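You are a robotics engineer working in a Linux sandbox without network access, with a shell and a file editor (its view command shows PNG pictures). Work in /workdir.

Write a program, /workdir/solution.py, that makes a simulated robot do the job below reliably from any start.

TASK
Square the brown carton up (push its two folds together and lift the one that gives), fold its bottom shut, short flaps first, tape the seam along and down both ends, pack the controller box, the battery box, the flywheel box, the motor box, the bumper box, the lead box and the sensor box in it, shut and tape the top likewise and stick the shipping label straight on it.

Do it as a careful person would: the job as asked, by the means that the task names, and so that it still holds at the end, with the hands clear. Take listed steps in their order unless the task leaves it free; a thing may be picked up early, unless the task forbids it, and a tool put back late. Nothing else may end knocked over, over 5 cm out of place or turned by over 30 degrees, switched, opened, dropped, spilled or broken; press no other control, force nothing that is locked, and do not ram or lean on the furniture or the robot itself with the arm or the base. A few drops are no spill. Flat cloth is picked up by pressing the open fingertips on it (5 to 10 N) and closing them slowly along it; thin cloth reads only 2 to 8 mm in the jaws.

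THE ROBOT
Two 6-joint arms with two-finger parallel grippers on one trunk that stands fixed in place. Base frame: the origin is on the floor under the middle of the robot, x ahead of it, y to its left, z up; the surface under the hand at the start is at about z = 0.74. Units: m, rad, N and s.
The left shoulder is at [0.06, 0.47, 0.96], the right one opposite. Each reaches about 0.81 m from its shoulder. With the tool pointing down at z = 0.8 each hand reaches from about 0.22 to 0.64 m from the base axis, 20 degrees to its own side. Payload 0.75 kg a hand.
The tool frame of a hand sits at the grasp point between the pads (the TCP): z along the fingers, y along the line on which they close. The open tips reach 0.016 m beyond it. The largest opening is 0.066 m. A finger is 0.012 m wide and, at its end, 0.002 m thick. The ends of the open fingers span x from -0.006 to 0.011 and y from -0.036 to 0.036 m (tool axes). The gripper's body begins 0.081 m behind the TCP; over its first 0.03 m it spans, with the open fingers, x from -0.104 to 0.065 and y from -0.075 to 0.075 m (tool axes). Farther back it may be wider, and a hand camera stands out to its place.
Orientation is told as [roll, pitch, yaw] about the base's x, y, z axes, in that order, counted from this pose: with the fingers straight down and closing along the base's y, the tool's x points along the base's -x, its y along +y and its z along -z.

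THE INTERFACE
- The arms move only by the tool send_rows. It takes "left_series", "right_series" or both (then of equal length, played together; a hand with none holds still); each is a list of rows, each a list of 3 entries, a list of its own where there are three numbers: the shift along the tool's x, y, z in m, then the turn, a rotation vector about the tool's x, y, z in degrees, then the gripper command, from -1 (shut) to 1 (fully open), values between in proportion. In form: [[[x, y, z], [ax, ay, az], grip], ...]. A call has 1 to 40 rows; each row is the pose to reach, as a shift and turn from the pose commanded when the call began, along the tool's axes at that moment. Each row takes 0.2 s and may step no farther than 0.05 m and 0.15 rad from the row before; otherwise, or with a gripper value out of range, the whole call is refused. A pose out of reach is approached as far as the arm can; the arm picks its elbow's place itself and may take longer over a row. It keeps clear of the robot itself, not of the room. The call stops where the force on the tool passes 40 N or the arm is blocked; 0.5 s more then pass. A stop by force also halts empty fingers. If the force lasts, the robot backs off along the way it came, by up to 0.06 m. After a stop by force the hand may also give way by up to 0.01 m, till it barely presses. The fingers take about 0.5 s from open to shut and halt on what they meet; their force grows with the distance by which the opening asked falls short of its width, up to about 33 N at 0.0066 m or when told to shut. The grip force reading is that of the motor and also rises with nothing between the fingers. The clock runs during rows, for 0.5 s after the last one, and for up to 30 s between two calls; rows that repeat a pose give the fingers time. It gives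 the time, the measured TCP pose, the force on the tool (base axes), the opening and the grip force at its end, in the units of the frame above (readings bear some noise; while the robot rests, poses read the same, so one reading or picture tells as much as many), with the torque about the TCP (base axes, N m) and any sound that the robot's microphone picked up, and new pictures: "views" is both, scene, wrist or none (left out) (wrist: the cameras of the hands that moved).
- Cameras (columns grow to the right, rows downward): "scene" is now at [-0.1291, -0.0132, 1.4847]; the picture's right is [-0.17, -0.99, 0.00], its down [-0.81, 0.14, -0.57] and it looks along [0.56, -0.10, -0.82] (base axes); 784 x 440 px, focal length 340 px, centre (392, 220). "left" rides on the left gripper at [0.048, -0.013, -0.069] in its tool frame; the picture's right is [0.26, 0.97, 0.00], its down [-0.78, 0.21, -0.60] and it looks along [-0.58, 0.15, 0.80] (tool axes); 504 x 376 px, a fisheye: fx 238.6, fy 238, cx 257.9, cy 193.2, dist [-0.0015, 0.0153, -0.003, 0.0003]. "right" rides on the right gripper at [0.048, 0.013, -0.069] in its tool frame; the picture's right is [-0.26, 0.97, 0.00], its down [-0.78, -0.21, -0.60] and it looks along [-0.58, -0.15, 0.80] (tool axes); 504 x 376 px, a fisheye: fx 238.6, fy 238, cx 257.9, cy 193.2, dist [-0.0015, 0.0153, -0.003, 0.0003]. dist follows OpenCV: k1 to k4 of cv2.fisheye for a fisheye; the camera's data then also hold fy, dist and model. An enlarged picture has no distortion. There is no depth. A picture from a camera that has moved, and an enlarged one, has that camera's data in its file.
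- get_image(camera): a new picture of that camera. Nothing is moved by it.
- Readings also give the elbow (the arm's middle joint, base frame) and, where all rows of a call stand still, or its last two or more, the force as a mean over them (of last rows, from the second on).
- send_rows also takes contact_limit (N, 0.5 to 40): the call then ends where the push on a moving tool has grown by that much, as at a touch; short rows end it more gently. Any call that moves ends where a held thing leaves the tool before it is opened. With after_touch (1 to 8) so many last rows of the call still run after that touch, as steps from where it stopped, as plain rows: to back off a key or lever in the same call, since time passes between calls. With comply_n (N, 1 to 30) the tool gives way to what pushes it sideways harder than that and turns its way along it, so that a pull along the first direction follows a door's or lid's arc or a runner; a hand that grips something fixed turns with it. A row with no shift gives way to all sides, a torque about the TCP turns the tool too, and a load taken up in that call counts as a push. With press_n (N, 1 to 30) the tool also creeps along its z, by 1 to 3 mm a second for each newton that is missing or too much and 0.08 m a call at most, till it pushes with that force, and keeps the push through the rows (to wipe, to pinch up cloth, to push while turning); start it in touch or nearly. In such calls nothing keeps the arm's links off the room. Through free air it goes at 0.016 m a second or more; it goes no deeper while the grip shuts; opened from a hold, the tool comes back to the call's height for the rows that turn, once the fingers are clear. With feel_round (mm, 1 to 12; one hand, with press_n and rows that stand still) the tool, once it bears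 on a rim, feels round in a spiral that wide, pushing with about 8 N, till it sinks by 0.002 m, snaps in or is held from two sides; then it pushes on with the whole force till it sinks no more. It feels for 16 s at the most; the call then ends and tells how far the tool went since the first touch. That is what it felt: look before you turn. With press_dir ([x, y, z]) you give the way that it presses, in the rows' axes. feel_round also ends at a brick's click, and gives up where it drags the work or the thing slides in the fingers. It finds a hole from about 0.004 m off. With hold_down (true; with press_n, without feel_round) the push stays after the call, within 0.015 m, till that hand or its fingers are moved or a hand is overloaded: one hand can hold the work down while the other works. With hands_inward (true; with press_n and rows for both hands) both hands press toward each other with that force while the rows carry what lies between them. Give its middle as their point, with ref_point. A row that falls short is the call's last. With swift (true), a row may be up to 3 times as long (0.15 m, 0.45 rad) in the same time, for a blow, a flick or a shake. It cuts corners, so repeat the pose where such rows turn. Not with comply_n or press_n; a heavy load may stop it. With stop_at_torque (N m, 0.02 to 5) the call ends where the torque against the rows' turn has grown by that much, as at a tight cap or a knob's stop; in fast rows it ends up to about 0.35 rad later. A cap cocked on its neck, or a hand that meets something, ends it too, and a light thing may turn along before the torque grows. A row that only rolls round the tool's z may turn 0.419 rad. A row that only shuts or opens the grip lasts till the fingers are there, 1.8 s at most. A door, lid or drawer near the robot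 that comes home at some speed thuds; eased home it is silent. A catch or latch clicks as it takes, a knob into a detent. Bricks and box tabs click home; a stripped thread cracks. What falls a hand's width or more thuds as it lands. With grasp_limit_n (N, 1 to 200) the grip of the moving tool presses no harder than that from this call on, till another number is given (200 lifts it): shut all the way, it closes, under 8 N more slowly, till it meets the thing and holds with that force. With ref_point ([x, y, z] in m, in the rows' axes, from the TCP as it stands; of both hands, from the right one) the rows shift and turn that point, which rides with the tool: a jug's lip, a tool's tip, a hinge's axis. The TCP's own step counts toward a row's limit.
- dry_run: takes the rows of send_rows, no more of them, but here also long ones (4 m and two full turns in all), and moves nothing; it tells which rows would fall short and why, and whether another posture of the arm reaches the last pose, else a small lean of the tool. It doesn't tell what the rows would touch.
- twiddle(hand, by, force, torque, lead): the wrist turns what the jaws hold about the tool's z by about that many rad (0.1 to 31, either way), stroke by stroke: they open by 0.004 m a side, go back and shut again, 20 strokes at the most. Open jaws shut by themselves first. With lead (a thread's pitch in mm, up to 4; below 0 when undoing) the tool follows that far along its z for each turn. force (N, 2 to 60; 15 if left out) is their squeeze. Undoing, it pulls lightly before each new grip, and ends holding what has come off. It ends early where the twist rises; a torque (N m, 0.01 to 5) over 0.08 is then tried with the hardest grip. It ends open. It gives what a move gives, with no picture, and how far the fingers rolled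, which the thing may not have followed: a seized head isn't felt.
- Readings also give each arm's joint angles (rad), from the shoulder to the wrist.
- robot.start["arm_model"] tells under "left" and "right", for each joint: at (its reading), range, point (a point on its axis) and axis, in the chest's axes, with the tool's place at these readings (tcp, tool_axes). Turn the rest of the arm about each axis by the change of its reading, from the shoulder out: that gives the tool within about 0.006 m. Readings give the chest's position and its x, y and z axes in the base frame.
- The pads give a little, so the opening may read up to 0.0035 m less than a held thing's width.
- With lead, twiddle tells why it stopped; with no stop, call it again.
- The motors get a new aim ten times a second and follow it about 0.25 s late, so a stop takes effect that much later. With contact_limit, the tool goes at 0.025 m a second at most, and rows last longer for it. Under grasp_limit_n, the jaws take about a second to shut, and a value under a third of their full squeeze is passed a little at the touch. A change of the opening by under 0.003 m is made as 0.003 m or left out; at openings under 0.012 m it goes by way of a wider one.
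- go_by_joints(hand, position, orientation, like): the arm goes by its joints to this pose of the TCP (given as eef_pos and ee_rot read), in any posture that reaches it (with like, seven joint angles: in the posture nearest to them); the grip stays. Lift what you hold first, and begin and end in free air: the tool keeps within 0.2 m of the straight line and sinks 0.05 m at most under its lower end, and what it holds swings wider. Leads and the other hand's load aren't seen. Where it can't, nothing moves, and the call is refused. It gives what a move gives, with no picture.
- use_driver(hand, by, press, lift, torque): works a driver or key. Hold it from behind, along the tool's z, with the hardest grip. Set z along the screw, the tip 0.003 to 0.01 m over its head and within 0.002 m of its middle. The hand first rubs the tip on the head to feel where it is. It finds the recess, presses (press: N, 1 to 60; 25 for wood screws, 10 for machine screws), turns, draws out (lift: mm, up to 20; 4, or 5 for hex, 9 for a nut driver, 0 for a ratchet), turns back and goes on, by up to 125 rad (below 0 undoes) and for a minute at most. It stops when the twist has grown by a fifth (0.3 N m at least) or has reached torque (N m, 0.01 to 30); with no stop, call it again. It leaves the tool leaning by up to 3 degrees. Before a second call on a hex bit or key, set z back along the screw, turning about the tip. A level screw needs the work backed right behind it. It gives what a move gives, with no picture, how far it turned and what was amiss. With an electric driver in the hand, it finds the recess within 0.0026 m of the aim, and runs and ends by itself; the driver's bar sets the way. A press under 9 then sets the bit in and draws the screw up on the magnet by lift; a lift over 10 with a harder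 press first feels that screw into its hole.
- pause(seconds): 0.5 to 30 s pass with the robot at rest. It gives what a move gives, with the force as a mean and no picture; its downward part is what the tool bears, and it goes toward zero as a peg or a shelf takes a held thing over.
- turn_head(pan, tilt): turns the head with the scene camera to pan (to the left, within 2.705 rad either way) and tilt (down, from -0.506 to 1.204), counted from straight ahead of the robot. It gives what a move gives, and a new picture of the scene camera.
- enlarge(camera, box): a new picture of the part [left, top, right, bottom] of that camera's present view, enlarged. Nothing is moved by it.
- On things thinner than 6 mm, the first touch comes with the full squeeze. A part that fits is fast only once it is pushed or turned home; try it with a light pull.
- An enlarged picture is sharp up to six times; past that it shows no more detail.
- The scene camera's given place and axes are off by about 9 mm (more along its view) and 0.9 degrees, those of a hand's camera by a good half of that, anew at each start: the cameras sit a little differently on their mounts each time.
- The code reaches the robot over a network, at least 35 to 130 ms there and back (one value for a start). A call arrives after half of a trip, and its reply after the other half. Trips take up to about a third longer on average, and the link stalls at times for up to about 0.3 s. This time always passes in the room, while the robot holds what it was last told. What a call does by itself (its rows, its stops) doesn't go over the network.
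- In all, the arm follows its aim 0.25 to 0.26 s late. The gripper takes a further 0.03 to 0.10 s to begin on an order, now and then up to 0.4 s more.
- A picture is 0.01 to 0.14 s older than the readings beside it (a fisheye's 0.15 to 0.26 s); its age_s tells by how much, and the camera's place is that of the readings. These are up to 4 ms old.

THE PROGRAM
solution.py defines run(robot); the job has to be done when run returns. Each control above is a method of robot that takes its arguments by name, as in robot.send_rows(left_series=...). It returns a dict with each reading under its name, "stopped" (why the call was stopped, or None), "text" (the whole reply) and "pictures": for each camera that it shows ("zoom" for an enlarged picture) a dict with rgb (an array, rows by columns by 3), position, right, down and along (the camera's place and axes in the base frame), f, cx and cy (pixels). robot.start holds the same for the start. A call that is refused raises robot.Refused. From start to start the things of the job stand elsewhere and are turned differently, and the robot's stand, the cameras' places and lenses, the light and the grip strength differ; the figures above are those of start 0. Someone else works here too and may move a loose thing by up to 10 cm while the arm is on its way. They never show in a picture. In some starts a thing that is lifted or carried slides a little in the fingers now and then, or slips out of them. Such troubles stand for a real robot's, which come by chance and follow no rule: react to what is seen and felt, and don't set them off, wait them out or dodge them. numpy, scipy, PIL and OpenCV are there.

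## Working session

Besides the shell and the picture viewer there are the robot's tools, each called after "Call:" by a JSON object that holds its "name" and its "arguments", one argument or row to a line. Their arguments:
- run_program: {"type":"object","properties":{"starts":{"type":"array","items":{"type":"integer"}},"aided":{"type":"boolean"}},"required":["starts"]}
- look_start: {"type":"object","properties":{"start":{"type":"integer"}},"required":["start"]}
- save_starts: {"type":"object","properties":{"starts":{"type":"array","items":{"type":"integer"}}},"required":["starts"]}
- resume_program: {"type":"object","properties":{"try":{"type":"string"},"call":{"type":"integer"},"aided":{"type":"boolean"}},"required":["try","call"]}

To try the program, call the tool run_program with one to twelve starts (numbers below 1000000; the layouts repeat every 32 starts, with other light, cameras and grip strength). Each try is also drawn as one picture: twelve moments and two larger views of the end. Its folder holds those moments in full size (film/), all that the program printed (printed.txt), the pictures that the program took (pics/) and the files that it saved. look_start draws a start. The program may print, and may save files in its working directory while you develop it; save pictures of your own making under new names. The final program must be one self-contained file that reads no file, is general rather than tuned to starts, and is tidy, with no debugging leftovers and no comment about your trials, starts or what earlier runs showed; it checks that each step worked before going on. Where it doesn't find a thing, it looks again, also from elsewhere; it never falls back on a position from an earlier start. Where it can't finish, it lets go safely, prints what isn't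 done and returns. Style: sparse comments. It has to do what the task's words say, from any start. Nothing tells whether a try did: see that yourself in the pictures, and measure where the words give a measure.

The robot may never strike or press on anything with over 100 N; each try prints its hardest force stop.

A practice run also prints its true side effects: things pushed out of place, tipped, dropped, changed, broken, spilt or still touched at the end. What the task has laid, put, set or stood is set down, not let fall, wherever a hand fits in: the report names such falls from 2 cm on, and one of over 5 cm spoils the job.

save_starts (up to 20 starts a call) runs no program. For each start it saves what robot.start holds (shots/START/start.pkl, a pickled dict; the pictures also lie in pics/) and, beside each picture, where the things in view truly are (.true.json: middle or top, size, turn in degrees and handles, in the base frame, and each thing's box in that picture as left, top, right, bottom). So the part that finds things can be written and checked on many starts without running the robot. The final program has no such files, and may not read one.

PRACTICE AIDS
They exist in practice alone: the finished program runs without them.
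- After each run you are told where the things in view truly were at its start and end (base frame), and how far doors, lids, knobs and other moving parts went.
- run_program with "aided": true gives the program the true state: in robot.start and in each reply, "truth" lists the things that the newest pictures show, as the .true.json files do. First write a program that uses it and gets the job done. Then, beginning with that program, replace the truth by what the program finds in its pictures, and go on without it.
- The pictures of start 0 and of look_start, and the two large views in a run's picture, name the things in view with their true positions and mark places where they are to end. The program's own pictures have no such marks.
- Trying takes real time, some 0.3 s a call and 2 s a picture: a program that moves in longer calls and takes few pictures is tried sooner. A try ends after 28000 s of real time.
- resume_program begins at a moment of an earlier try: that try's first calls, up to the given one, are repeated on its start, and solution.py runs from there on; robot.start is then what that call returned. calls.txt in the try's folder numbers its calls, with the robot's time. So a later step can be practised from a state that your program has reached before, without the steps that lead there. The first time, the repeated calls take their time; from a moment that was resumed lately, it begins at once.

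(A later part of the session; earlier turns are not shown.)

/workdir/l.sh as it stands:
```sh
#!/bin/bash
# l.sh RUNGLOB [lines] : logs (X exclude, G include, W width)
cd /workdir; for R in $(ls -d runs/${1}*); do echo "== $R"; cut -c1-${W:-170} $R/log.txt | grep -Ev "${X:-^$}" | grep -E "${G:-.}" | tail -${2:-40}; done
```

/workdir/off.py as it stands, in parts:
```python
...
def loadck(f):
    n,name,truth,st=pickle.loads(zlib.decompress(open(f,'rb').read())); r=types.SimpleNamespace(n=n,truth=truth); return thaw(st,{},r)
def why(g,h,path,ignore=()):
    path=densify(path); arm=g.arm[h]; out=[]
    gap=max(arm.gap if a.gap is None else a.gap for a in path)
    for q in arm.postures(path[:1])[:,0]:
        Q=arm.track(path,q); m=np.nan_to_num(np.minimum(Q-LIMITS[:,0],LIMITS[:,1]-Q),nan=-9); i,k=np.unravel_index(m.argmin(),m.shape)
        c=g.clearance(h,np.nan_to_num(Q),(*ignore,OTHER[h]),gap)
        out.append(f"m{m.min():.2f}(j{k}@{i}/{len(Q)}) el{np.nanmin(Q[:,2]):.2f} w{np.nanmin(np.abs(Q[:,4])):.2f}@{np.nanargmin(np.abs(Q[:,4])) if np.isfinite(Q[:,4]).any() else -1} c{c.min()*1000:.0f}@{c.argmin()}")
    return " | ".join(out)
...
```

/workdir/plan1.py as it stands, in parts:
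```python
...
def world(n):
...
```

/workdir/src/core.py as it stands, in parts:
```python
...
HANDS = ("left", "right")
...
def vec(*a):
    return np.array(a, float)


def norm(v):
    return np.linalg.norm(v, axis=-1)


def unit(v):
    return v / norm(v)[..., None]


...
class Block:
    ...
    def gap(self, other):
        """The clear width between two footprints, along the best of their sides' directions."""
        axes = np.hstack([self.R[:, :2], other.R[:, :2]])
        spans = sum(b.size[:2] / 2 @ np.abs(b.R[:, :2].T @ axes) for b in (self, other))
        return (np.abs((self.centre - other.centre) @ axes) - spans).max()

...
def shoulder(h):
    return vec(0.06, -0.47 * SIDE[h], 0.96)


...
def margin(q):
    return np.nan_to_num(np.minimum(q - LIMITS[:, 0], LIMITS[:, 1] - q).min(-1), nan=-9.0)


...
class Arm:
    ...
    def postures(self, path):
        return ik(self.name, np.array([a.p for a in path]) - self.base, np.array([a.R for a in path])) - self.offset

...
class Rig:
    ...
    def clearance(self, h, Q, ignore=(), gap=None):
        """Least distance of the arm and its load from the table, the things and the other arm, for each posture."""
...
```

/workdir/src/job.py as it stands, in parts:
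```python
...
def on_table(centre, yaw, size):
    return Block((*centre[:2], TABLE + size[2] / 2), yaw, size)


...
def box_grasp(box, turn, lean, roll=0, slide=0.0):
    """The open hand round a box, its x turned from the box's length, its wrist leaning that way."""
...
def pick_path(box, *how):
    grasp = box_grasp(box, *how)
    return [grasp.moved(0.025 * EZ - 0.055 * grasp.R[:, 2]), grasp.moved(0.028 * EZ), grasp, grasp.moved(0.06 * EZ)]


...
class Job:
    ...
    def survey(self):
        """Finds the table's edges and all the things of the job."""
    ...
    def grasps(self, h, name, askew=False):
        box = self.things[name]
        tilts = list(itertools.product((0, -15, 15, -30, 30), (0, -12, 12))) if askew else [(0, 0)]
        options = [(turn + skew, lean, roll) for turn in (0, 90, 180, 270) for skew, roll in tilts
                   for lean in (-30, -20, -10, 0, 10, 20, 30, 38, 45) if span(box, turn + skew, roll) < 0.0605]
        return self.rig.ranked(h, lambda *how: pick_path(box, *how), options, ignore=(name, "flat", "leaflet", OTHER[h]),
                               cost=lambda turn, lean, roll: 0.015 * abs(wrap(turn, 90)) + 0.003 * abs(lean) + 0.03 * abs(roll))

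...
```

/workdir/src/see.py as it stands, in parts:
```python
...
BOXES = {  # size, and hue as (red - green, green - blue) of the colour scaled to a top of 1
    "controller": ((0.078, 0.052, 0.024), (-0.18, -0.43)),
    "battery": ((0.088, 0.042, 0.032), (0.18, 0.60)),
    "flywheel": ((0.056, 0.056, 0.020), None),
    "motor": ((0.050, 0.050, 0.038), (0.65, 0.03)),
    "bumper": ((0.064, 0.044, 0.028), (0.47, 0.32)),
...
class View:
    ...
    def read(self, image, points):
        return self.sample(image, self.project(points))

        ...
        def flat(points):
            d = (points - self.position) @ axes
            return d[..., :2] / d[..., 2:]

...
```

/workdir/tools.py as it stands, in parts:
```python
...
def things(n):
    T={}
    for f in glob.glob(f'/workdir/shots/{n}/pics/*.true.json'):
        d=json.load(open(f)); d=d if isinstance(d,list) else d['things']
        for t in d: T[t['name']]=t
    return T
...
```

```bash
cd /workdir; W=220 G='^CK|FAIL|STOP|REFUSED|DONE|label|peel|pinch' X='CK (calib|survey|square|clear|stand|turn_|lay|pack|tape_b|tape_top1)' ./l.sh 108_start[1346] 12; W=220 ./l.sh 108_start2 14;  W=220 ./l.sh 108_start7 14
```

```text
== runs/108_start1
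   #534 go_by_joints REFUSED it found no way there; nothing moved
   #566 go_by_joints STOP stopped (left hand): the held thing left the tool; the commanded pose is now the measured one
pinch #755 t=1486 r tip[ 0.295 -0.058  0.892] e[-1. -2. -3.] r[-0.  0.  0.] F[ 0. -0.  4.] w2.5
CK tape_top2 #1015 t=2023
peel (15, 1)
pinch #1024 t=2034 r tip[ 0.634 -0.387  0.821] e[2. 1. 1.] r[-0. -0.  0.] F[-10.  -0.   6.] w0.0
   #1026 go_by_joints REFUSED it found no way there; nothing moved
   label [4. 1.] 0.4 share 0.50 true [13. -1.] 1.0 tilt 42 [0.852, 0.923]
   label [-1. -1.] -0.1 share 0.53 true [ 9. -1.] 1.0 tilt 41 [0.855, 0.925]
   label [-5. -7.] -0.9 share 0.67 true [-2. -7.] 0.0 tilt 0 [0.845, 0.845]
CK stick_label #1079 t=2128
DONE
== runs/108_start3
pinch #461 t=993 l tip[0.326 0.063 0.883] e[ 0. -2. -0.] r[ 0. -0. -0.] F[-0.  5.  1.] w3.1
pinch #461 t=993 r tip[ 0.34  -0.176  0.882] e[ 1.  3. -1.] r[ 1.  0. -0.] F[-1. -2.  1.] w2.5
pinch #473 t=1023 r tip[ 0.267 -0.068  0.892] e[-1. -1. -3.] r[-0.  0.  1.] F[ 1. -0.  9.] w2.7
pinch #663 t=1354 r tip[ 0.298 -0.056  0.894] e[-2. -0. -1.] r[0. 0. 1.] F[-1. -2.  6.] w2.5
CK tape_top2 #860 t=1774
peel (38, 1)
pinch #867 t=1786 r tip[ 0.635 -0.301  0.819] e[ 0. -0. -1.] r[-0.  0. -0.] F[-12.  -4.   8.] w4.1
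   label [12.  4.] 1.1 share 0.51 true [20.  2.] 1.0 tilt 41 [0.852, 0.922]
   label [1. 3.] -0.0 share 0.49 true [ 8. -0.] -1.0 tilt 41 [0.849, 0.919]
   label [-4. -2.] -0.6 share 0.99 true [-2. -1.] 0.0 tilt 0 [0.845, 0.845]
CK stick_label #919 t=1881
DONE
== runs/108_start4
pinch #561 t=1196 r tip[ 0.263 -0.067  0.894] e[-1. -0. -1.] r[-0. -0.  1.] F[-0.  0.  6.] w2.7
pinch #745 t=1512 r tip[ 0.297 -0.055  0.893] e[-1. -0. -2.] r[0. 0. 1.] F[1. 0. 6.] w2.7
CK tape_top2 #945 t=1938
peel (15, -1)
pinch #966 t=1986 r tip[ 0.658 -0.292  0.822] e[1. 1. 2.] r[-1. -0.  0.] F[-11.  -4.   6.] w0.0
   #970 go_by_joints REFUSED it found no way there; nothing moved
   label [4. 4.] 0.4 share 0.45 true [16.  3.] 0.0 tilt 42 [0.852, 0.923]
   label [-0. -3.] 0.5 share 0.42 true [12. -3.] -1.0 tilt 42 [0.854, 0.925]
   label [-1.  0.] -0.9 share 0.48 true [12.  0.] -2.0 tilt 40 [0.857, 0.926]
   label [2. 0.] -0.8 share 0.93 true [4. 1.] -2.0 tilt 0 [0.845, 0.845]
CK stick_label #1029 t=2088
DONE
== runs/108_start6
pinch #174 t=390 r tip[ 0.295 -0.23   0.873] e[ 1. -0. -2.] r[0. 0. 0.] F[0. 0. 2.] w2.6
pinch #206 t=478 r tip[ 0.309 -0.057  0.975] e[ 0.  5. -2.] r[ 0.  0. -0.] F[ 1.  3. -0.] w2.6
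pinch #439 t=995 l tip[0.369 0.067 0.883] e[ 1.  1. -0.] r[ 1. -0. -0.] F[-1.  3.  2.] w2.6
pinch #439 t=995 r tip[ 0.378 -0.176  0.882] e[ 0.  2. -1.] r[0. 0. 1.] F[-2. -1.  1.] w2.6
pinch #452 t=1027 r tip[ 0.314 -0.073  0.892] e[ 0. -2. -3.] r[-1.  0.  1.] F[-1.  1.  8.] w2.6
pinch #812 t=1594 r tip[ 0.299 -0.055  0.893] e[-2.  1. -2.] r[0. 0. 0.] F[1. 1. 8.] w2.6
pinch #876 t=1729 r tip[ 0.367 -0.183  0.893] e[-2. -2. -2.] r[-0.  0. -0.] F[ 0. -0.  0.] w2.6
CK tape_top2 #1071 t=2154
peel (22, 1)
pinch #1080 t=2165 r tip[ 0.684 -0.29   0.823] e[ 2. -1.  3.] r[ 0. -0. -0.] F[-11.  -2.   6.] w0.0
FAIL #1085 stick_label:2318>bring_label:2285>choose:497 Failed('the left hand finds no posture for its work')
FAIL #1105 stick_label:2318>peel_label:2248>see_label:2236>search_table:1375 Failed('the label is not to be seen')
== runs/108_start2
station [ 0.395 -0.14   0.74 ] 125.0
   carton [ 0.391 -0.145] 128 (90, 90, 90, 90) share 0.84 err [0. 6.] 0 tilt None bb90 bt90 bw88 fb90 ft90 lb90 lt90 lw92 rb90 rt90 rw92
   carton [ 0.392 -0.143] 127 (90, 90, 90, 90) share 0.84 err [1. 8.] -1 tilt None bb90 bt90 bw88 fb90 ft90 lb90 lt90 lw92 rb90 rt90 rw92
   carton [ 0.392 -0.145] 128 (90, 90, 90, 90) share 0.85 err [1. 6.] 0 tilt None bb90 bt90 bw88 fb90 ft90 lb90 lt90 lw92 rb90 rt90 rw92
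seam [0.01 0.02 0.01 0.04 0.5  0.49 0.49 0.47 0.48 0.46 0.45 0.43]
   carton [ 0.391 -0.145] 128 (90, 90, 90, 90) share 0.85 err [0. 6.] 0 tilt None bb90 bt90 bw88 fb90 ft90 lb90 lt90 lw92 rb90 rt90 rw92
seam [0.01 0.01 0.01 0.04 0.52 0.48 0.48 0.47 0.46 0.45 0.44 0.45]
   gun share 1.00 (array([11.,  3.]), 3)
station [ 0.395 -0.14   0.74 ] 125.0
   carton [ 0.391 -0.145] 128 (90, 90, 90, 90) share 0.84 err [0. 6.] 0 tilt None bb90 bt90 bw88 fb90 ft90 lb90 lt90 lw92 rb90 rt90 rw92
   carton [ 0.392 -0.143] 127 (90, 90, 90, 90) share 0.84 err [1. 8.] -1 tilt None bb90 bt90 bw88 fb90 ft90 lb90 lt90 lw92 rb90 rt90 rw92
   carton [ 0.391 -0.145] 128 (90, 90, 90, 90) share 0.85 err [0. 6.] 0 tilt None bb90 bt90 bw88 fb90 ft90 lb90 lt90 lw92 rb90 rt90 rw92
seam [0.01 0.02 0.01 0.04 0.51 0.49 0.48 0.48 0.48 0.45 0.43 0.43]
FAIL #1182 tape_top:2084>tape_half:2078 Failed('the tape does not cover the seam and the end')
== runs/108_start7
cal res 0.14 [0.85 0.69 0.75 0.84 0.71 0.75 0.85 0.73 0.85 0.7  0.57 0.67 0.87 0.73 0.76 0.81 0.66]
CK calibrate #61 t=182
survey con[ 9. -2.]-2 bat[ 8. -2.]-2 fly[ 9. -2.]-1 mot[ 8. -3.]-2 bum[ 8. -2.]1 lea[ 9. -2.]-2 sen[ 8. -2.]-2 gun[10.  3.]1 label[10. -2.]-0 [0.3 0.6]
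CK survey #66 t=182
shift sensor left (90, 0, 0) [0.38  0.525 0.751] 180
   see sensor near [ 7. -2.  0.] yaw -0 share 0.89
   grasp sensor left (90, 0, 0) finger-truth y 4 box [ 8. -3.  0.] lag [ 2. -1.  1.] w -1.8
   lowered -4 [ 0. -2. -4.]
   see sensor put [ 7. -3.  0.] yaw -1 share 1.00
FAIL #85 clear:1545 Failed('the boxes cannot be cleared out of the way')
FAIL #89 clear:1545 Failed('the boxes cannot be cleared out of the way')
```

```bash
cd /workdir; cat off.py; sed -n '/^class Rig/,$p' src/core.py | sed -n '/def clearance/,$p'
```

```text
exec(open('/workdir/plan1.py').read().split("if __name__")[0])
import zlib
log=lambda *a: None
def loadck(f):
    n,name,truth,st=pickle.loads(zlib.decompress(open(f,'rb').read())); r=types.SimpleNamespace(n=n,truth=truth); return thaw(st,{},r)
def why(g,h,path,ignore=()):
    path=densify(path); arm=g.arm[h]; out=[]
    gap=max(arm.gap if a.gap is None else a.gap for a in path)
    for q in arm.postures(path[:1])[:,0]:
        Q=arm.track(path,q); m=np.nan_to_num(np.minimum(Q-LIMITS[:,0],LIMITS[:,1]-Q),nan=-9); i,k=np.unravel_index(m.argmin(),m.shape)
        c=g.clearance(h,np.nan_to_num(Q),(*ignore,OTHER[h]),gap)
        out.append(f"m{m.min():.2f}(j{k}@{i}/{len(Q)}) el{np.nanmin(Q[:,2]):.2f} w{np.nanmin(np.abs(Q[:,4])):.2f}@{np.nanargmin(np.abs(Q[:,4])) if np.isfinite(Q[:,4]).any() else -1} c{c.min()*1000:.0f}@{c.argmin()}")
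    return " | ".join(out)
def sview(j,f):
    p=load(f); return View(p,*Eyes.scene_camera(p,j.eyes.error),j.eyes.white['scene'])
def overlay(v,field,pieces,reach=.004):
    im=np.clip(v.picture['rgb']*1.4,0,255).astype(np.uint8).copy(); P,A=v.outline(pieces,.006); good,n,t=v.edges(field,P,A,reach*v.scale(P[0]))
    for p,g in zip(v.project(P),good): cv2.circle(im,(int(p[0]),int(p[1])),1,(0,255,0) if g else (255,0,255),-1)
    return im
def grey(f): return np.dstack([np.where(np.isnan(f),0,f*255),np.nan_to_num(f)*255,np.where(np.isnan(f),160,f*255)]).astype(np.uint8)
    def clearance(self, h, Q, ignore=(), gap=None):
        """Least distance of the arm and its load from the table, the things and the other arm, for each posture."""
        centres, radii = self.arm[h].balls(Q, gap)
        height = centres[..., 2] - TABLE + 0.015 * (np.arange(len(radii)) < 4)
        gaps = [height + ("table" in ignore)] + [b.distance(centres) for name, b in self.things.items() if name not in ignore]
        if OTHER[h] not in ignore:
            theirs, sizes = self.arm[OTHER[h]].balls(self.joints(OTHER[h])[None])
            gaps.append((norm(centres[:, :, None] - theirs[0]) - sizes).min(-1))
        column = shoulder(h) + (centres[:, -1] - shoulder(h)) * vec(-0.2, 0, 0.2, 0.4, 0.6)[:, None, None]
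        own = (norm(centres[:, :-5] - column[:, :, None]) - radii[:-5]).min((0, 2)) - 0.07
        return np.minimum((np.min(gaps, 0) - radii).min(-1), own)

    def route(self, h, goal):
        start = self.arm[h].want
        ends = self.clearance(h, np.array([start, goal])) - 0.003

        def free(a, b):
            Q = np.linspace(a, b, int(np.abs((b - a) * vec(25, 25, 20, 8, 10, 6)).max()) + 3)
            need = np.minimum(ends[0] + 0.02 * norm(Q - start), ends[1] + 0.02 * norm(Q - goal))
            return (self.clearance(h, Q) > np.minimum(need, 0.02)).all()

        if free(start, goal):
            return [goal]
        out, back = [], []
        for spread in (0.15, 0.3, 0.5, 0.8):
            mix = np.clip(self.random.uniform(-0.3, 1.3, (80, 1)), 0, 1)
            vias = start + (goal - start) * mix + self.random.normal(0, spread, (80, 6)) - spread * np.eye(6)[1]
            vias = vias[(margin(vias) > 0.1) & (self.clearance(h, vias) > 0.03)]
            for via in sorted(vias, key=lambda q: norm(q - start) + norm(q - goal))[:30]:
                reached, leads = free(start, via), free(via, goal)
                if reached and leads:
                    return [via, goal]
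                out, back = out + [via] * int(reached), back + [via] * int(leads)
            for a, b in sorted(itertools.product(out, back), key=lambda ab: norm(ab[0] - ab[1]))[:20]:
                if free(a, b):
                    return [a, b, goal]
        raise Failed(f"no free way for the {h} arm")

    def jump(self, h, q):
        """The robot's own joint move: it passes the straight wrist, and leaves the command exactly known."""
        arm = self.arm[h]
        sent = arm.command(q, np.zeros(3))
        p, R = fk(h, sent)[:2]
        try:
            self.last = self.robot.go_by_joints(hand=h, position=p.tolist(), like=np.insert(sent, 2, 0).tolist(),
                                                orientation=Rotation.from_matrix(R @ DOWN).as_euler("xyz").tolist())
        except self.robot.Refused:
            log("   jump", np.degrees(self.joints(h)).round(), np.degrees(q).round())  #D
            arm.lose(self.joints(h))
            return False
        if self.last["stopped"] or np.abs(self.joints(h) - sent).max() > 0.3:
            arm.lose(self.joints(h))
            return False
        arm.sent, arm.anchored = sent, True
        return True

    def swing(self, h, goal, pace):
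        arm = self.arm[h]
        start = arm.want
        if start[4] * goal[4] < 0 or min(abs(start[4]), abs(goal[4])) < 0.2:
            n = self.rows_needed(h, start, goal, 0.25, 1.5)
            if all(self.jump(h, q) for q in np.linspace(start, goal, n + 1)[1:]):
                return True
            if self.last["stopped"]:
                return False
            start, pace = arm.want, 0.5
        n = self.rows_needed(h, start, goal, 0.034 * pace, 0.1 * pace) + 2
        ease = [t - np.sin(2 * np.pi * t) / (4 * np.pi) for t in np.arange(1, n + 1) / n]
        return self.play({h: [(start + (goal - start) * t, arm.gap, np.zeros(3)) for t in ease]})

    def travel(self, h, goal, pace=1.0):
        """Through free air to these joint angles."""
        arm = self.arm[h]
        for _ in range(4):
            arm.trim = np.zeros(6)
            if np.abs(goal - arm.want).max() < 1e-3 or all(self.swing(h, q, pace) for q in self.route(h, goal)):
                if not arm.anchored:
                    self.jump(h, goal)
                return
        raise Failed(f"the {h} arm is held up on its way")

    def rate(self, h, path, ignore=(), wrists=(0, 1)):
        """How well the arm can follow a path (0: not at all), and the joint angles to begin it with."""
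        arm, best = self.arm[h], (0.0, None)
        if not margin(arm.postures(path)).max(0).min() > 0.03:
            return best
        path = densify(path)
        gap = max(arm.gap if a.gap is None else a.gap for a in path)
        for q in arm.postures(path[:1])[wrists, 0]:
            Q = arm.track(path, q)
            joints = min(margin(Q).min() - 0.03, Q[:, 2].min() - 0.4, 0.3)
            wrist = min(np.abs(Q[:, 4]).min() - 0.1, 0.9 - np.abs(np.diff(Q, axis=0)).max(initial=0), 0.3)
            room = min(20 * self.clearance(h, Q, ignore, gap).min(), 0.3) if joints > 0 and wrist > 0 else 0
            if room > 0:
                score = 1 + np.sqrt(0.3 * vec(joints, wrist, room)).sum() - 0.005 * np.abs(q - arm.want).sum()
                best = max(best, (score, q), key=lambda b: b[0])
        return best

    def ranked(self, h, build, options, cost=None, ignore=()):
        """(option, first joint angles) for the options whose paths the arm can follow, the best first."""
        rated = [(*self.rate(h, build(*option), ignore), option) for option in options]
        rated = [(score - (cost(*option) if cost else 0), option, q) for score, q, option in rated if score]
        return [(option, q) for _, option, q in sorted(rated, key=lambda r: -r[0])]

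    def choose(self, h, build, options, cost=None, ignore=()):
        found = self.ranked(h, build, options, cost, ignore)
        if not found:
            raise Failed(f"the {h} hand finds no posture for its work")
        return found[0]

    def agree(self, build, shared, own=((),), cost=None, ignore=()):
        """For each hand, the arguments of its path and its first joint angles: one shared option, and one of its own."""
        best, plans = 0.0, None
        for common in shared:
            rated = {}
            for h in HANDS:
                tried = [(*self.rate(h, build(h, *common, *option), (*ignore, OTHER[h])), (*common, *option)) for option in own]
                tried = [(score - (cost(*option) if cost else 0), option, q) for score, q, option in tried if score]
                if not tried:
                    break
                rated[h] = max(tried, key=lambda t: t[0])
            scores = [r[0] for r in rated.values()]
            if len(rated) == 2 and sum(scores) + min(scores) > best:
                best, plans = sum(scores) + min(scores), {h: r[1:] for h, r in rated.items()}
        if plans is None:
            raise Failed("the two hands find no posture for their work")
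        log("agree", round(best / 3, 2), {h: p[0] for h, p in plans.items()})  #D
        return {h: p[0] for h, p in plans.items()}, {h: p[1] for h, p in plans.items()}

    def both(self, build, **options):
        return self.move(build("left"), build("right"), **options)

    def enter(self, goals, gap):
        self.grip(**{h: gap for h in goals})
        for h in sorted(goals, key=lambda h: -self.clearance(h, goals[h][None])[0]):
            self.travel(h, goals[h])

    def withdraw(self, *hands, by=0.06):
        """Lets go of any push, and draws the hands back along their fingers and a little up."""
        paths = {h: [self.aim(h).moved(k * (0.3 * EZ - self.aim(h).R[:, 2])) for k in (0.0, by)] for h in hands}
        self.move(**paths, shift=0.012)

    def rest(self, *hands):
        for h in hands:
            self.travel(h, REST)
```

View /workdir/runs/108_start7/film.png

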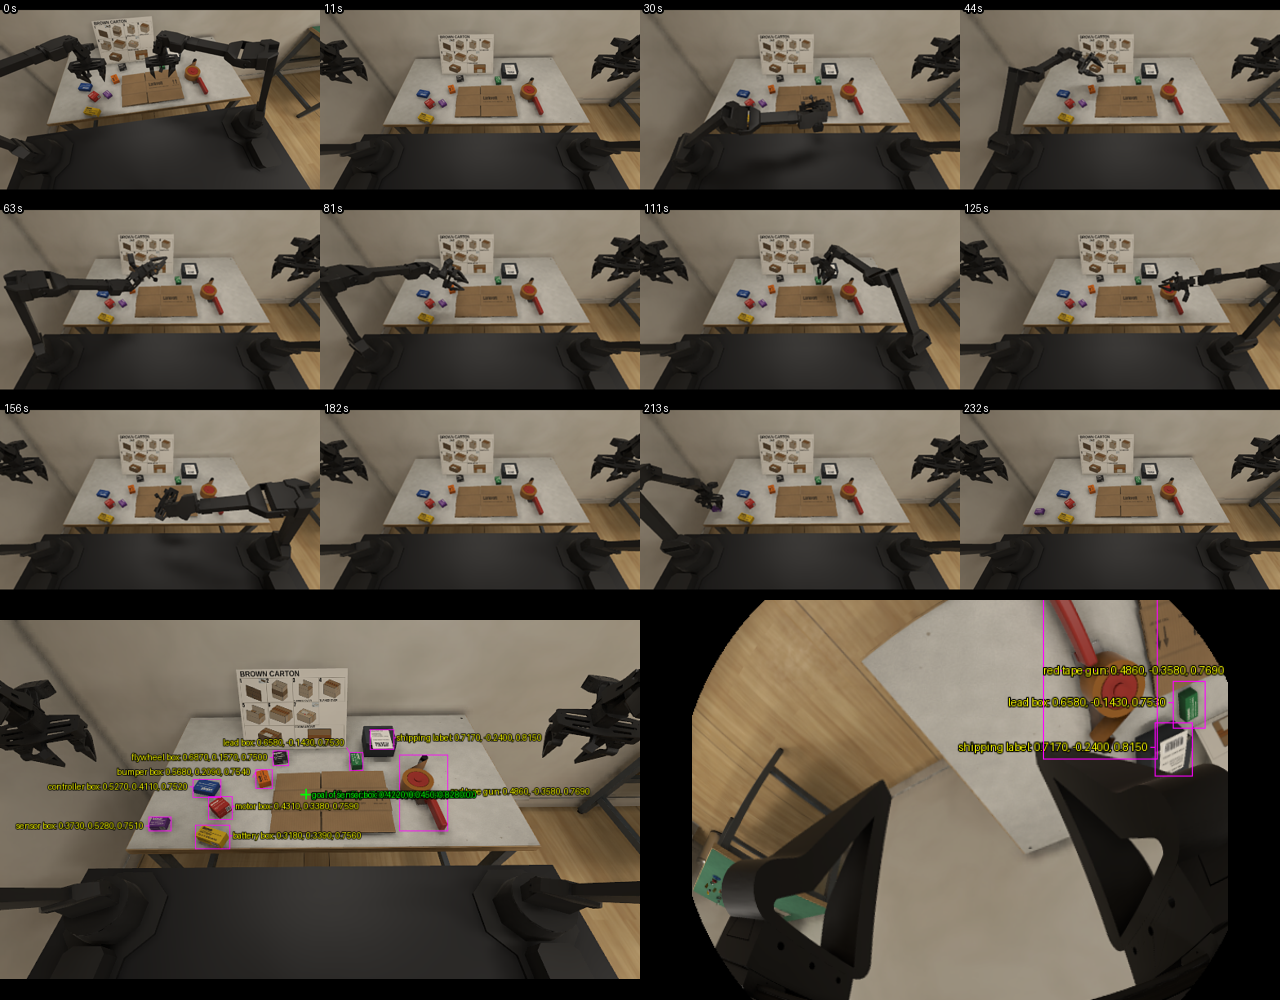

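```bash
cd /workdir; cat plan1.py | head -60; cat > /tmp/a.py <<'E'
exec(open('/workdir/off.py').read())
j=loadck('runs/108_start7/survey.ck'); g=j.rig
for k in BOXES:
    b=j.things[k]; print(k,b.centre.round(3),round(b.yaw),b.size,[ (h,a,len(j.grasps(h,k,a))) for h in HANDS for a in (False,True)])
print({k:(b.centre.round(3),round(b.yaw),b.size) for k,b in j.things.items() if k not in BOXES})
box=j.things['lead']
for how in [(0,-30,0),(180,30,0),(0,30,0),(180,-30,0),(0,-10,0),(180,10,0),(0,0,0),(180,0,0)]:
    print(how,why(g,'right',pick_path(box,*how),('lead','flat','leaflet')),'||',why(g,'right',pick_path(box,*how),('lead','flat','leaflet','feeder')))
E
python3 /tmp/a.py
```

```text
# offline planning check of clear() with true positions
exec(open('tools.py').read()); exec(compile(open('src/paths.py').read(),'src/paths.py','exec')); exec(compile(open('src/job.py').read()+open('src/job2.py').read(),'job','exec'))
import types,time
log=lambda *a: None
EDG=[[0.23, 0.5], [0.23, 0.44], [0.25, 0.51], [0.25, 0.55], [0.23, 0.5], [0.22, 0.5], [0.29, 0.61], [0.29, 0.59], [0.23, 0.42], [0.22, 0.65], [0.26, 0.45], [0.23, 0.53], [0.26, 0.55], [0.29, 0.56], [0.23, 0.5], [0.25, 0.55]]
def world(n):
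    T=things(n); j=Job(types.SimpleNamespace(start=pickle.load(open(f'shots/{n}/start.pkl','rb')))); g=j.rig; g.last=dict(g.last)
    for h in HANDS: g.last[h+'_joint angles']=np.insert(REST,2,0); g.arm[h].lose(REST)
    g.rest=lambda *a: None; j.survey=lambda: None; j.edges=EDG[n]
    t=T['brown carton inside']; u=heading(t['yaw']); j.flat=(vec(*t['top'][:2],TABLE)+.085*u+.045*np.cross(EZ,u),t['yaw']); j.things['flat']=on_table(*j.flat,(.41,.273,.012))
    for k in BOXES:
        if k+' box' in T: t=T[k+' box']; j.things[k]=Block(t['centre'],t['yaw'],t['size'])
        else: j.things[k]=on_table(vec(.6,-.1,0),30,BOXES[k][0])
    t=T.get('red tape gun')
    if t: c=vec(*t['handles'][0][:2],TABLE); j.note_gun(types.SimpleNamespace(find_gun=lambda:(c,t['yaw'],1)))
    elif not j.note_gun(View(g.robot.start['pictures']['scene'])): j.note_gun(types.SimpleNamespace(find_gun=lambda:(vec(.38,-.44,TABLE),0,1)))
    t=T.get('shipping label',dict(centre=(.68,-.33),yaw=-90)); j.note_label(types.SimpleNamespace(find_label=lambda k:(vec(*t['centre'][:2],TABLE),t['yaw'],1)))
    return j
if __name__=='__main__':
  ims=[]
  for n in range(16):
    j=world(n); out=[]; t0=time.time(); im=np.full((240,420,3),255,np.uint8)
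    def poly(b,c,th=1): P=b.corners()[[0,2,6,4]]; cv2.polylines(im,[np.int32(np.c_[(.68-P[:,1])*400,(.75-P[:,0])*400])],True,c,th)
    for k in BOXES: poly(j.things[k],(180,180,180))
    j.take=lambda h,name,how,q: out.append(f'{name[:3]}{h[0]}{how}') or True
    j.put=lambda h,name,spot,*a: j.things.__setitem__(name,spot)
    try: j.clear()
    except Failed as e: out.append('FAIL')
    print(n,' '.join(out).replace(', ',','),round(time.time()-t0))
    for b in j.work_room(): poly(b,(200,150,80))
    for k in BOXES: poly(j.things[k],(0,0,255),2)
    poly(Block((j.edges[0]+.3,j.edges[1]-.64,0),0,(.6,1.28,0)),(0,150,0)); ims.append(im)
  sheet(ims,4,420)
controller [0.536 0.409 0.752] 73 [0.078 0.052 0.024] [('left', False, 18), ('left', True, 159), ('right', False, 0), ('right', True, 0)]
battery [0.326 0.337 0.756] 68 [0.088 0.042 0.032] [('left', False, 18), ('left', True, 265), ('right', False, 0), ('right', True, 0)]
flywheel [0.696 0.155 0.75 ] 11 [0.056 0.056 0.02 ] [('left', False, 0), ('left', True, 0), ('right', False, 0), ('right', True, 0)]
motor [0.439 0.335 0.759] 46 [0.05  0.05  0.038] [('left', False, 36), ('left', True, 307), ('right', False, 0), ('right', True, 0)]
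bumper [0.576 0.207 0.754] 20 [0.064 0.044 0.028] [('left', False, 10), ('left', True, 146), ('right', False, 0), ('right', True, 0)]
lead [ 0.667 -0.145  0.753] 3 [0.07  0.04  0.026] [('left', False, 0), ('left', True, 0), ('right', False, 0), ('right', True, 0)]
sensor [0.447 0.254 0.751] 37 [0.052 0.038 0.022] [('left', False, 29), ('left', True, 335), ('right', False, 0), ('right', True, 0)]
{'deck': (array([-0.31,  0.  ,  0.42]), 0, array([1.   , 1.6  , 0.835])), 'mast': (array([-0.17,  0.  ,  1.2 ]), 0, array([0.16, 0.2 , 0.8 ])), 'leaflet': (array([0.92, 0.  , 0.9 ]), 0, array([0.4, 0.7, 0.4])), 'flat': (array([ 0.474, -0.041,  0.746]), -90, array([0.41 , 0.273, 0.012])), 'handle': (array([ 0.404, -0.38 ,  0.763]), 6, array([0.13 , 0.024, 0.046])), 'roll': (array([ 0.557, -0.352,  0.77 ]), 6, array([0.175, 0.115, 0.06 ])), 'feeder': (array([ 0.74 , -0.242,  0.782]), -90, array([0.135, 0.155, 0.085]))}
(0, -30, 0) m-0.01(j1@3/6) el0.56 w0.90@0 c-12@4 | m-0.01(j1@3/6) el0.56 w0.87@0 c-12@4 || m-0.01(j1@3/6) el0.56 w0.90@0 c24@3 | m-0.01(j1@3/6) el0.56 w0.87@0 c24@3
(180, 30, 0) m-0.01(j1@3/6) el0.56 w0.90@0 c-9@4 | m-0.01(j1@3/6) el0.56 w0.87@0 c-9@4 || m-0.01(j1@3/6) el0.56 w0.90@0 c22@3 | m-0.01(j1@3/6) el0.56 w0.87@0 c22@3
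(0, 30, 0) m-9.00(j1@0/6) elnan wnan@-1 c315@0 | m-9.00(j1@0/6) elnan wnan@-1 c315@0 || m-9.00(j1@0/6) elnan wnan@-1 c315@0 | m-9.00(j1@0/6) elnan wnan@-1 c315@0
(180, -30, 0) m-9.00(j1@0/6) elnan wnan@-1 c315@0 | m-9.00(j1@0/6) elnan wnan@-1 c315@0 || m-9.00(j1@0/6) elnan wnan@-1 c315@0 | m-9.00(j1@0/6) elnan wnan@-1 c315@0
(0, -10, 0) m-9.00(j1@0/7) elnan wnan@-1 c315@0 | m-9.00(j1@0/7) elnan wnan@-1 c315@0 || m-9.00(j1@0/7) elnan wnan@-1 c315@0 | m-9.00(j1@0/7) elnan wnan@-1 c315@0
(180, 10, 0) m-9.00(j1@0/7) elnan wnan@-1 c315@0 | m-9.00(j1@0/7) elnan wnan@-1 c315@0 || m-9.00(j1@0/7) elnan wnan@-1 c315@0 | m-9.00(j1@0/7) elnan wnan@-1 c315@0
(0, 0, 0) m-9.00(j1@0/6) elnan wnan@-1 c315@0 | m-9.00(j1@0/6) elnan wnan@-1 c315@0 || m-9.00(j1@0/6) elnan wnan@-1 c315@0 | m-9.00(j1@0/6) elnan wnan@-1 c315@0
(180, 0, 0) m-9.00(j1@0/6) elnan wnan@-1 c315@0 | m-9.00(j1@0/6) elnan wnan@-1 c315@0 || m-9.00(j1@0/6) elnan wnan@-1 c315@0 | m-9.00(j1@0/6) elnan wnan@-1 c315@0<string>:12: RuntimeWarning: All-NaN slice encountered
```

```bash
cd /workdir; sed -n '/^LIMITS/,/^$/p' src/core.py; sed -n '/    def balls/,/^$/p' src/core.py; grep -n "^BODY_BALLS\|^BALLS\|^PAD\|^HAND_" -A3 src/core.py | head -30; cat > /tmp/a.py <<'E'
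exec(open('/workdir/off.py').read())
j=loadck('runs/108_start7/survey.ck'); g=j.rig
arm=g.arm['left']; print(arm.base, g.arm['right'].base)
way=unit(vec(1,-.5,0)); S=shoulder('left')
for flip in (1,-1):
  for lean in (0,20,30,38,45,52,60,68,75):
    out=[]
    for r in np.arange(.58,.80,.01):
        c=S+r*way; box=on_table(c,np.degrees(np.arctan2(way[1],way[0])),(.056,.056,.02))
        P=box_grasp(box,0 if flip>0 else 180,-lean*flip)
        Q=arm.postures([P])[:,0]; m=np.nan_to_num(margin(Q),nan=-9); k=m.argmax()
        if m[k]>-1: out.append((r,m[k],Q[k,2],g.clearance('left',Q[k:k+1],list(j.things)+['right'],P.gap)[0]))
    ok=[o for o in out if o[1]>.03 and o[2]>.4]; ok2=[o for o in out if o[1]>.0 and o[2]>.3]
    print(flip,lean,np.round(ok[-1],3) if ok else None,np.round(ok2[-1],3) if ok2 else None)
E
python3 /tmp/a.py
```

```text
LIMITS = np.array([[-3.054, 3.054], [-1.815, 1.2217], [0.035, 3.106],
                   [-3.054, 3.054], [-1.832, 2.199], [-3.054, 3.054]])
COMPLIANCE = np.array([0.005, 0.0055, 0.004, 0.008, 0.005, 0.03])
REST = np.array([-0.3, -0.36, 1.9, 0.0, 1.4, 0.0])
CORNERS = np.array(list(itertools.product((-1.0, 1.0), repeat=3)))
rad = np.radians

    def balls(self, Q, gap=None):
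        p, R, elbow, wrist = fk(self.name, Q + self.offset)
        hand = np.vstack([hand_balls(self.gap if gap is None else gap), self.load])
        links = [elbow + (wrist - elbow) * t for t in (0.85, 0.65, 0.45, 0.25, 0.0)]
        centres = np.concatenate([p[:, None] + hand[:, :3] @ R.swapaxes(1, 2), np.stack(links, 1)], 1)
        return centres + self.base, np.r_[hand[:, 3], [0.04] * 5]

20:PAD = 0.006 * EZ
21-DOWN = np.diag([-1.0, 1.0, -1.0])
22-LIMITS = np.array([[-3.054, 3.054], [-1.815, 1.2217], [0.035, 3.106],
23-                   [-3.054, 3.054], [-1.832, 2.199], [-3.054, 3.054]])
[-0.001 -0.     0.004] [0.002 0.001 0.002]
1 0 None None
1 20 None None
1 30 None None
1 38 None None
1 45 None [0.62  0.022 1.511 0.003]
1 52 None None
1 60 None None
1 68 None None
1 75 None None
-1 0 [0.59  0.066 0.644 0.02 ] [0.59  0.066 0.644 0.02 ]
-1 20 [0.66  0.05  0.647 0.022] [0.66  0.05  0.647 0.022]
-1 30 [0.69  0.039 0.676 0.022] [0.69  0.039 0.676 0.022]
-1 38 [0.7   0.086 0.828 0.022] [0.71  0.03  0.713 0.022]
-1 45 [0.72  0.043 0.799 0.022] [0.72  0.043 0.799 0.022]
-1 52 [0.73  0.031 0.845 0.013] [0.73  0.031 0.845 0.013]
-1 60 [ 0.73   0.04   0.958 -0.001] [ 0.73   0.04   0.958 -0.001]
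-1 68 [ 0.72   0.051  1.092 -0.016] [ 0.73   0.017  1.015 -0.016]
-1 75 [ 0.71   0.037  1.171 -0.029] [ 0.72   0.008  1.101 -0.029]
```

```bash
cd /workdir; cat > /tmp/a.py <<'E'
exec(open('/workdir/off.py').read())
for n in range(16):
    T=things(n); j=world(n); out=[]
    for k in BOXES:
        if k+' box' in T:
            b=j.things[k]; d=[norm((b.centre-shoulder(h))[:2]) for h in HANDS]
            gaps=min(b.gap(o) for q,o in j.things.items() if q!=k and q not in('deck','mast'))
            out.append(f"{b.centre[0]:.2f},{b.centre[1]:.2f}"+(f"(d{min(d):.2f})" if min(d)>.64 else "")+(f"[g{gaps*1000:.0f}]" if gaps<.015 else ""))
    print(n,j.edges,np.round(j.flat[0][:2],2),np.round(j.label[0][:2],2),' '.join(out))
E
python3 /tmp/a.py; sed -n '/^def hand_balls/,/^$/p;/^def leaning/,/^$/p;/^def frame/,/^$/p;/^class Pose/,/^class Block/p' src/core.py; sed -n '/    def bear/,/    def clearance/p' src/core.py
```

```text
0 [0.23, 0.5] [ 0.4  -0.11] [ 0.68 -0.33] 0.50,0.35 0.35,0.28 0.57,-0.09(d0.64)[g9] 0.47,0.23 0.61,0.33 0.59,-0.20 0.63,0.07(d0.70)
1 [0.23, 0.44] [ 0.42 -0.19] [ 0.67 -0.39] 0.47,0.07 0.33,0.24 0.63,-0.17(d0.65) 0.29,0.04[g-2] 0.34,0.14 0.56,0.10 0.63,0.19
2 [0.25, 0.51] [ 0.37 -0.15] [ 0.68 -0.37] 0.39,0.13 0.32,0.27 0.59,0.25 0.30,0.11 0.47,0.32 0.54,0.07[g10] 0.47,0.18
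3 [0.25, 0.55] [ 0.49 -0.14] [ 0.67 -0.29] 0.51,0.13 0.38,0.27 0.30,0.37 0.31,0.18 0.42,0.35 0.59,0.23 0.40,0.16
4 [0.23, 0.5] [ 0.38 -0.18] [ 0.7 -0.3] 0.47,0.36 0.44,0.12 0.60,-0.04(d0.69) 0.29,0.13 0.62,0.19 0.58,0.11 0.40,0.21
5 [0.22, 0.5] [ 0.44 -0.11] [ 0.65 -0.38] 0.42,0.14 0.54,0.16 0.65,0.23 0.42,0.22 0.52,0.31 0.65,-0.10(d0.70) 0.35,0.25
6 [0.29, 0.61] [ 0.43 -0.07] [ 0.72 -0.29] 0.43,0.25 0.35,0.37 0.46,0.43 0.34,0.21 0.64,0.12(d0.67) 0.55,0.31 0.56,0.21
7 [0.29, 0.59] [ 0.47 -0.04] [ 0.72 -0.24] 0.53,0.41 0.32,0.34 0.69,0.16(d0.70) 0.43,0.34 0.57,0.21[g13] 0.66,-0.14(d0.68)[g9] 0.44,0.26
8 [0.23, 0.42] [ 0.39 -0.2 ] [ 0.75 -0.35] 0.60,-0.04(d0.69) 0.33,0.25 0.44,0.29 0.37,0.14 0.57,0.18 0.54,0.06 0.62,0.28
9 [0.22, 0.65] [0.33 0.08] [ 0.71 -0.19] 0.52,0.50 0.39,0.36 0.53,0.34 0.41,0.51 0.55,0.25 0.53,0.14 0.29,0.43
10 [0.26, 0.45] [ 0.35 -0.18] [ 0.71 -0.42] 0.33,0.23 0.58,0.27 0.53,0.17 0.45,0.08 0.64,0.12(d0.68) 0.64,-0.07(d0.70) 0.34,0.12
11 [0.23, 0.53] [ 0.42 -0.09] [ 0.67 -0.29] 0.62,0.14(d0.65) 0.41,0.18 0.65,0.25 0.30,0.33 0.42,0.36 0.63,-0.10(d0.68) 0.54,0.17
12 [0.26, 0.55] [ 0.35 -0.1 ] [ 0.67 -0.26] 0.39,0.16 0.45,0.34 0.52,0.18 0.34,0.26 0.43,0.25 0.55,-0.07 0.63,0.17(d0.64)
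13 [0.29, 0.56] [ 0.41 -0.1 ] [ 0.74 -0.26] 0.49,0.28 0.52,0.40 0.67,0.29 0.33,0.25 0.55,0.16 0.66,0.19(d0.66) 0.36,0.39
14 [0.23, 0.5] [ 0.36 -0.15] [ 0.73 -0.3 ] 0.47,0.22 0.42,0.32 0.52,0.02(d0.64) 0.34,0.16 0.59,0.31 0.55,0.13 0.29,0.30
15 [0.25, 0.55] [ 0.42 -0.09] [ 0.67 -0.29] 0.62,0.07(d0.68) 0.42,0.37 0.64,0.19(d0.64) 0.30,0.34 0.54,0.32 0.62,-0.09(d0.68) 0.31,0.26
def frame(z, x=None, y=None):
    """Axes with the given z and, as nearly as can be, the given x or y."""
    z = unit(z)
    x = np.cross(y, z) if x is None else x
    x = unit(x - z * (x @ z))
    return np.column_stack([x, np.cross(z, x), z])

def leaning(toward, degrees):
    """Finger direction of a hand whose wrist leans from the vertical toward a level direction."""
    return -EZ * np.cos(rad(degrees)) - toward * np.sin(rad(degrees))

class Pose:
    """A pose of the TCP, with the opening asked for and the force that the hand is to exert."""

    def __init__(self, p, R, gap=None, push=(0, 0, 0)):
        self.p, self.R, self.gap, self.push = p, R, gap, np.array(push, float)

    def moved(self, shift=0.0, gap=None, push=(0, 0, 0)):
        return Pose(self.p + shift, self.R, self.gap if gap is None else gap, push)

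    @property
    def tip(self):
        return self.p + TIP * self.R[:, 2]


def tip_at(p, R, gap=None, push=(0, 0, 0)):
    return Pose(p - TIP * R[:, 2], R, gap, push)


class Block:
def hand_balls(gap):
    """Balls (x, y, z, radius) in the tool frame that cover the hand."""
    fingers = [(0.002, s * (gap / 2 + y), z, r) for y, z, r in
               ((-0.001, 0.009, 0.007), (0.001, -0.008, 0.011), (0.003, -0.028, 0.017), (0.006, -0.052, 0.023)) for s in (-1, 1)]
    rail = [(0, y, -0.09, 0.025) for y in np.linspace(-0.056, 0.056, 5)]
    cameras = [(-0.087, 0, -0.108, 0.034), (-0.05, 0, -0.11, 0.028), (0.055, 0, -0.079, 0.013)]
    return np.array(fingers + rail + cameras + [(0, 0, z, 0.036) for z in (-0.13, -0.165, -0.2)])

    def bear(self, h, pose, reading):
        """Presses down at a pose, harder and harder, till the force reads that much."""
        for push in np.arange(4, reading + 1, 2.5):
            if not self.move(**{h: pose.moved(push=-push * EZ)}, shift=0.004):
                return False
            if norm(self.force(h)) > reading:
                break
        return True

    def lower(self, h, pose, heights):
        """Goes down through these heights over a pose, till what the hand holds is borne."""
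        for up in heights:
            if not self.move(**{h: pose.moved(up * EZ, SHUT)}, shift=0.004) or self.lag(h)[2] < -0.0045 - 0.5 * max(up, 0):
                break
        log("   lowered", round(up * 1000), (self.lag(h) * 1000).round())  #D

    def clearance(self, h, Q, ignore=(), gap=None):
```

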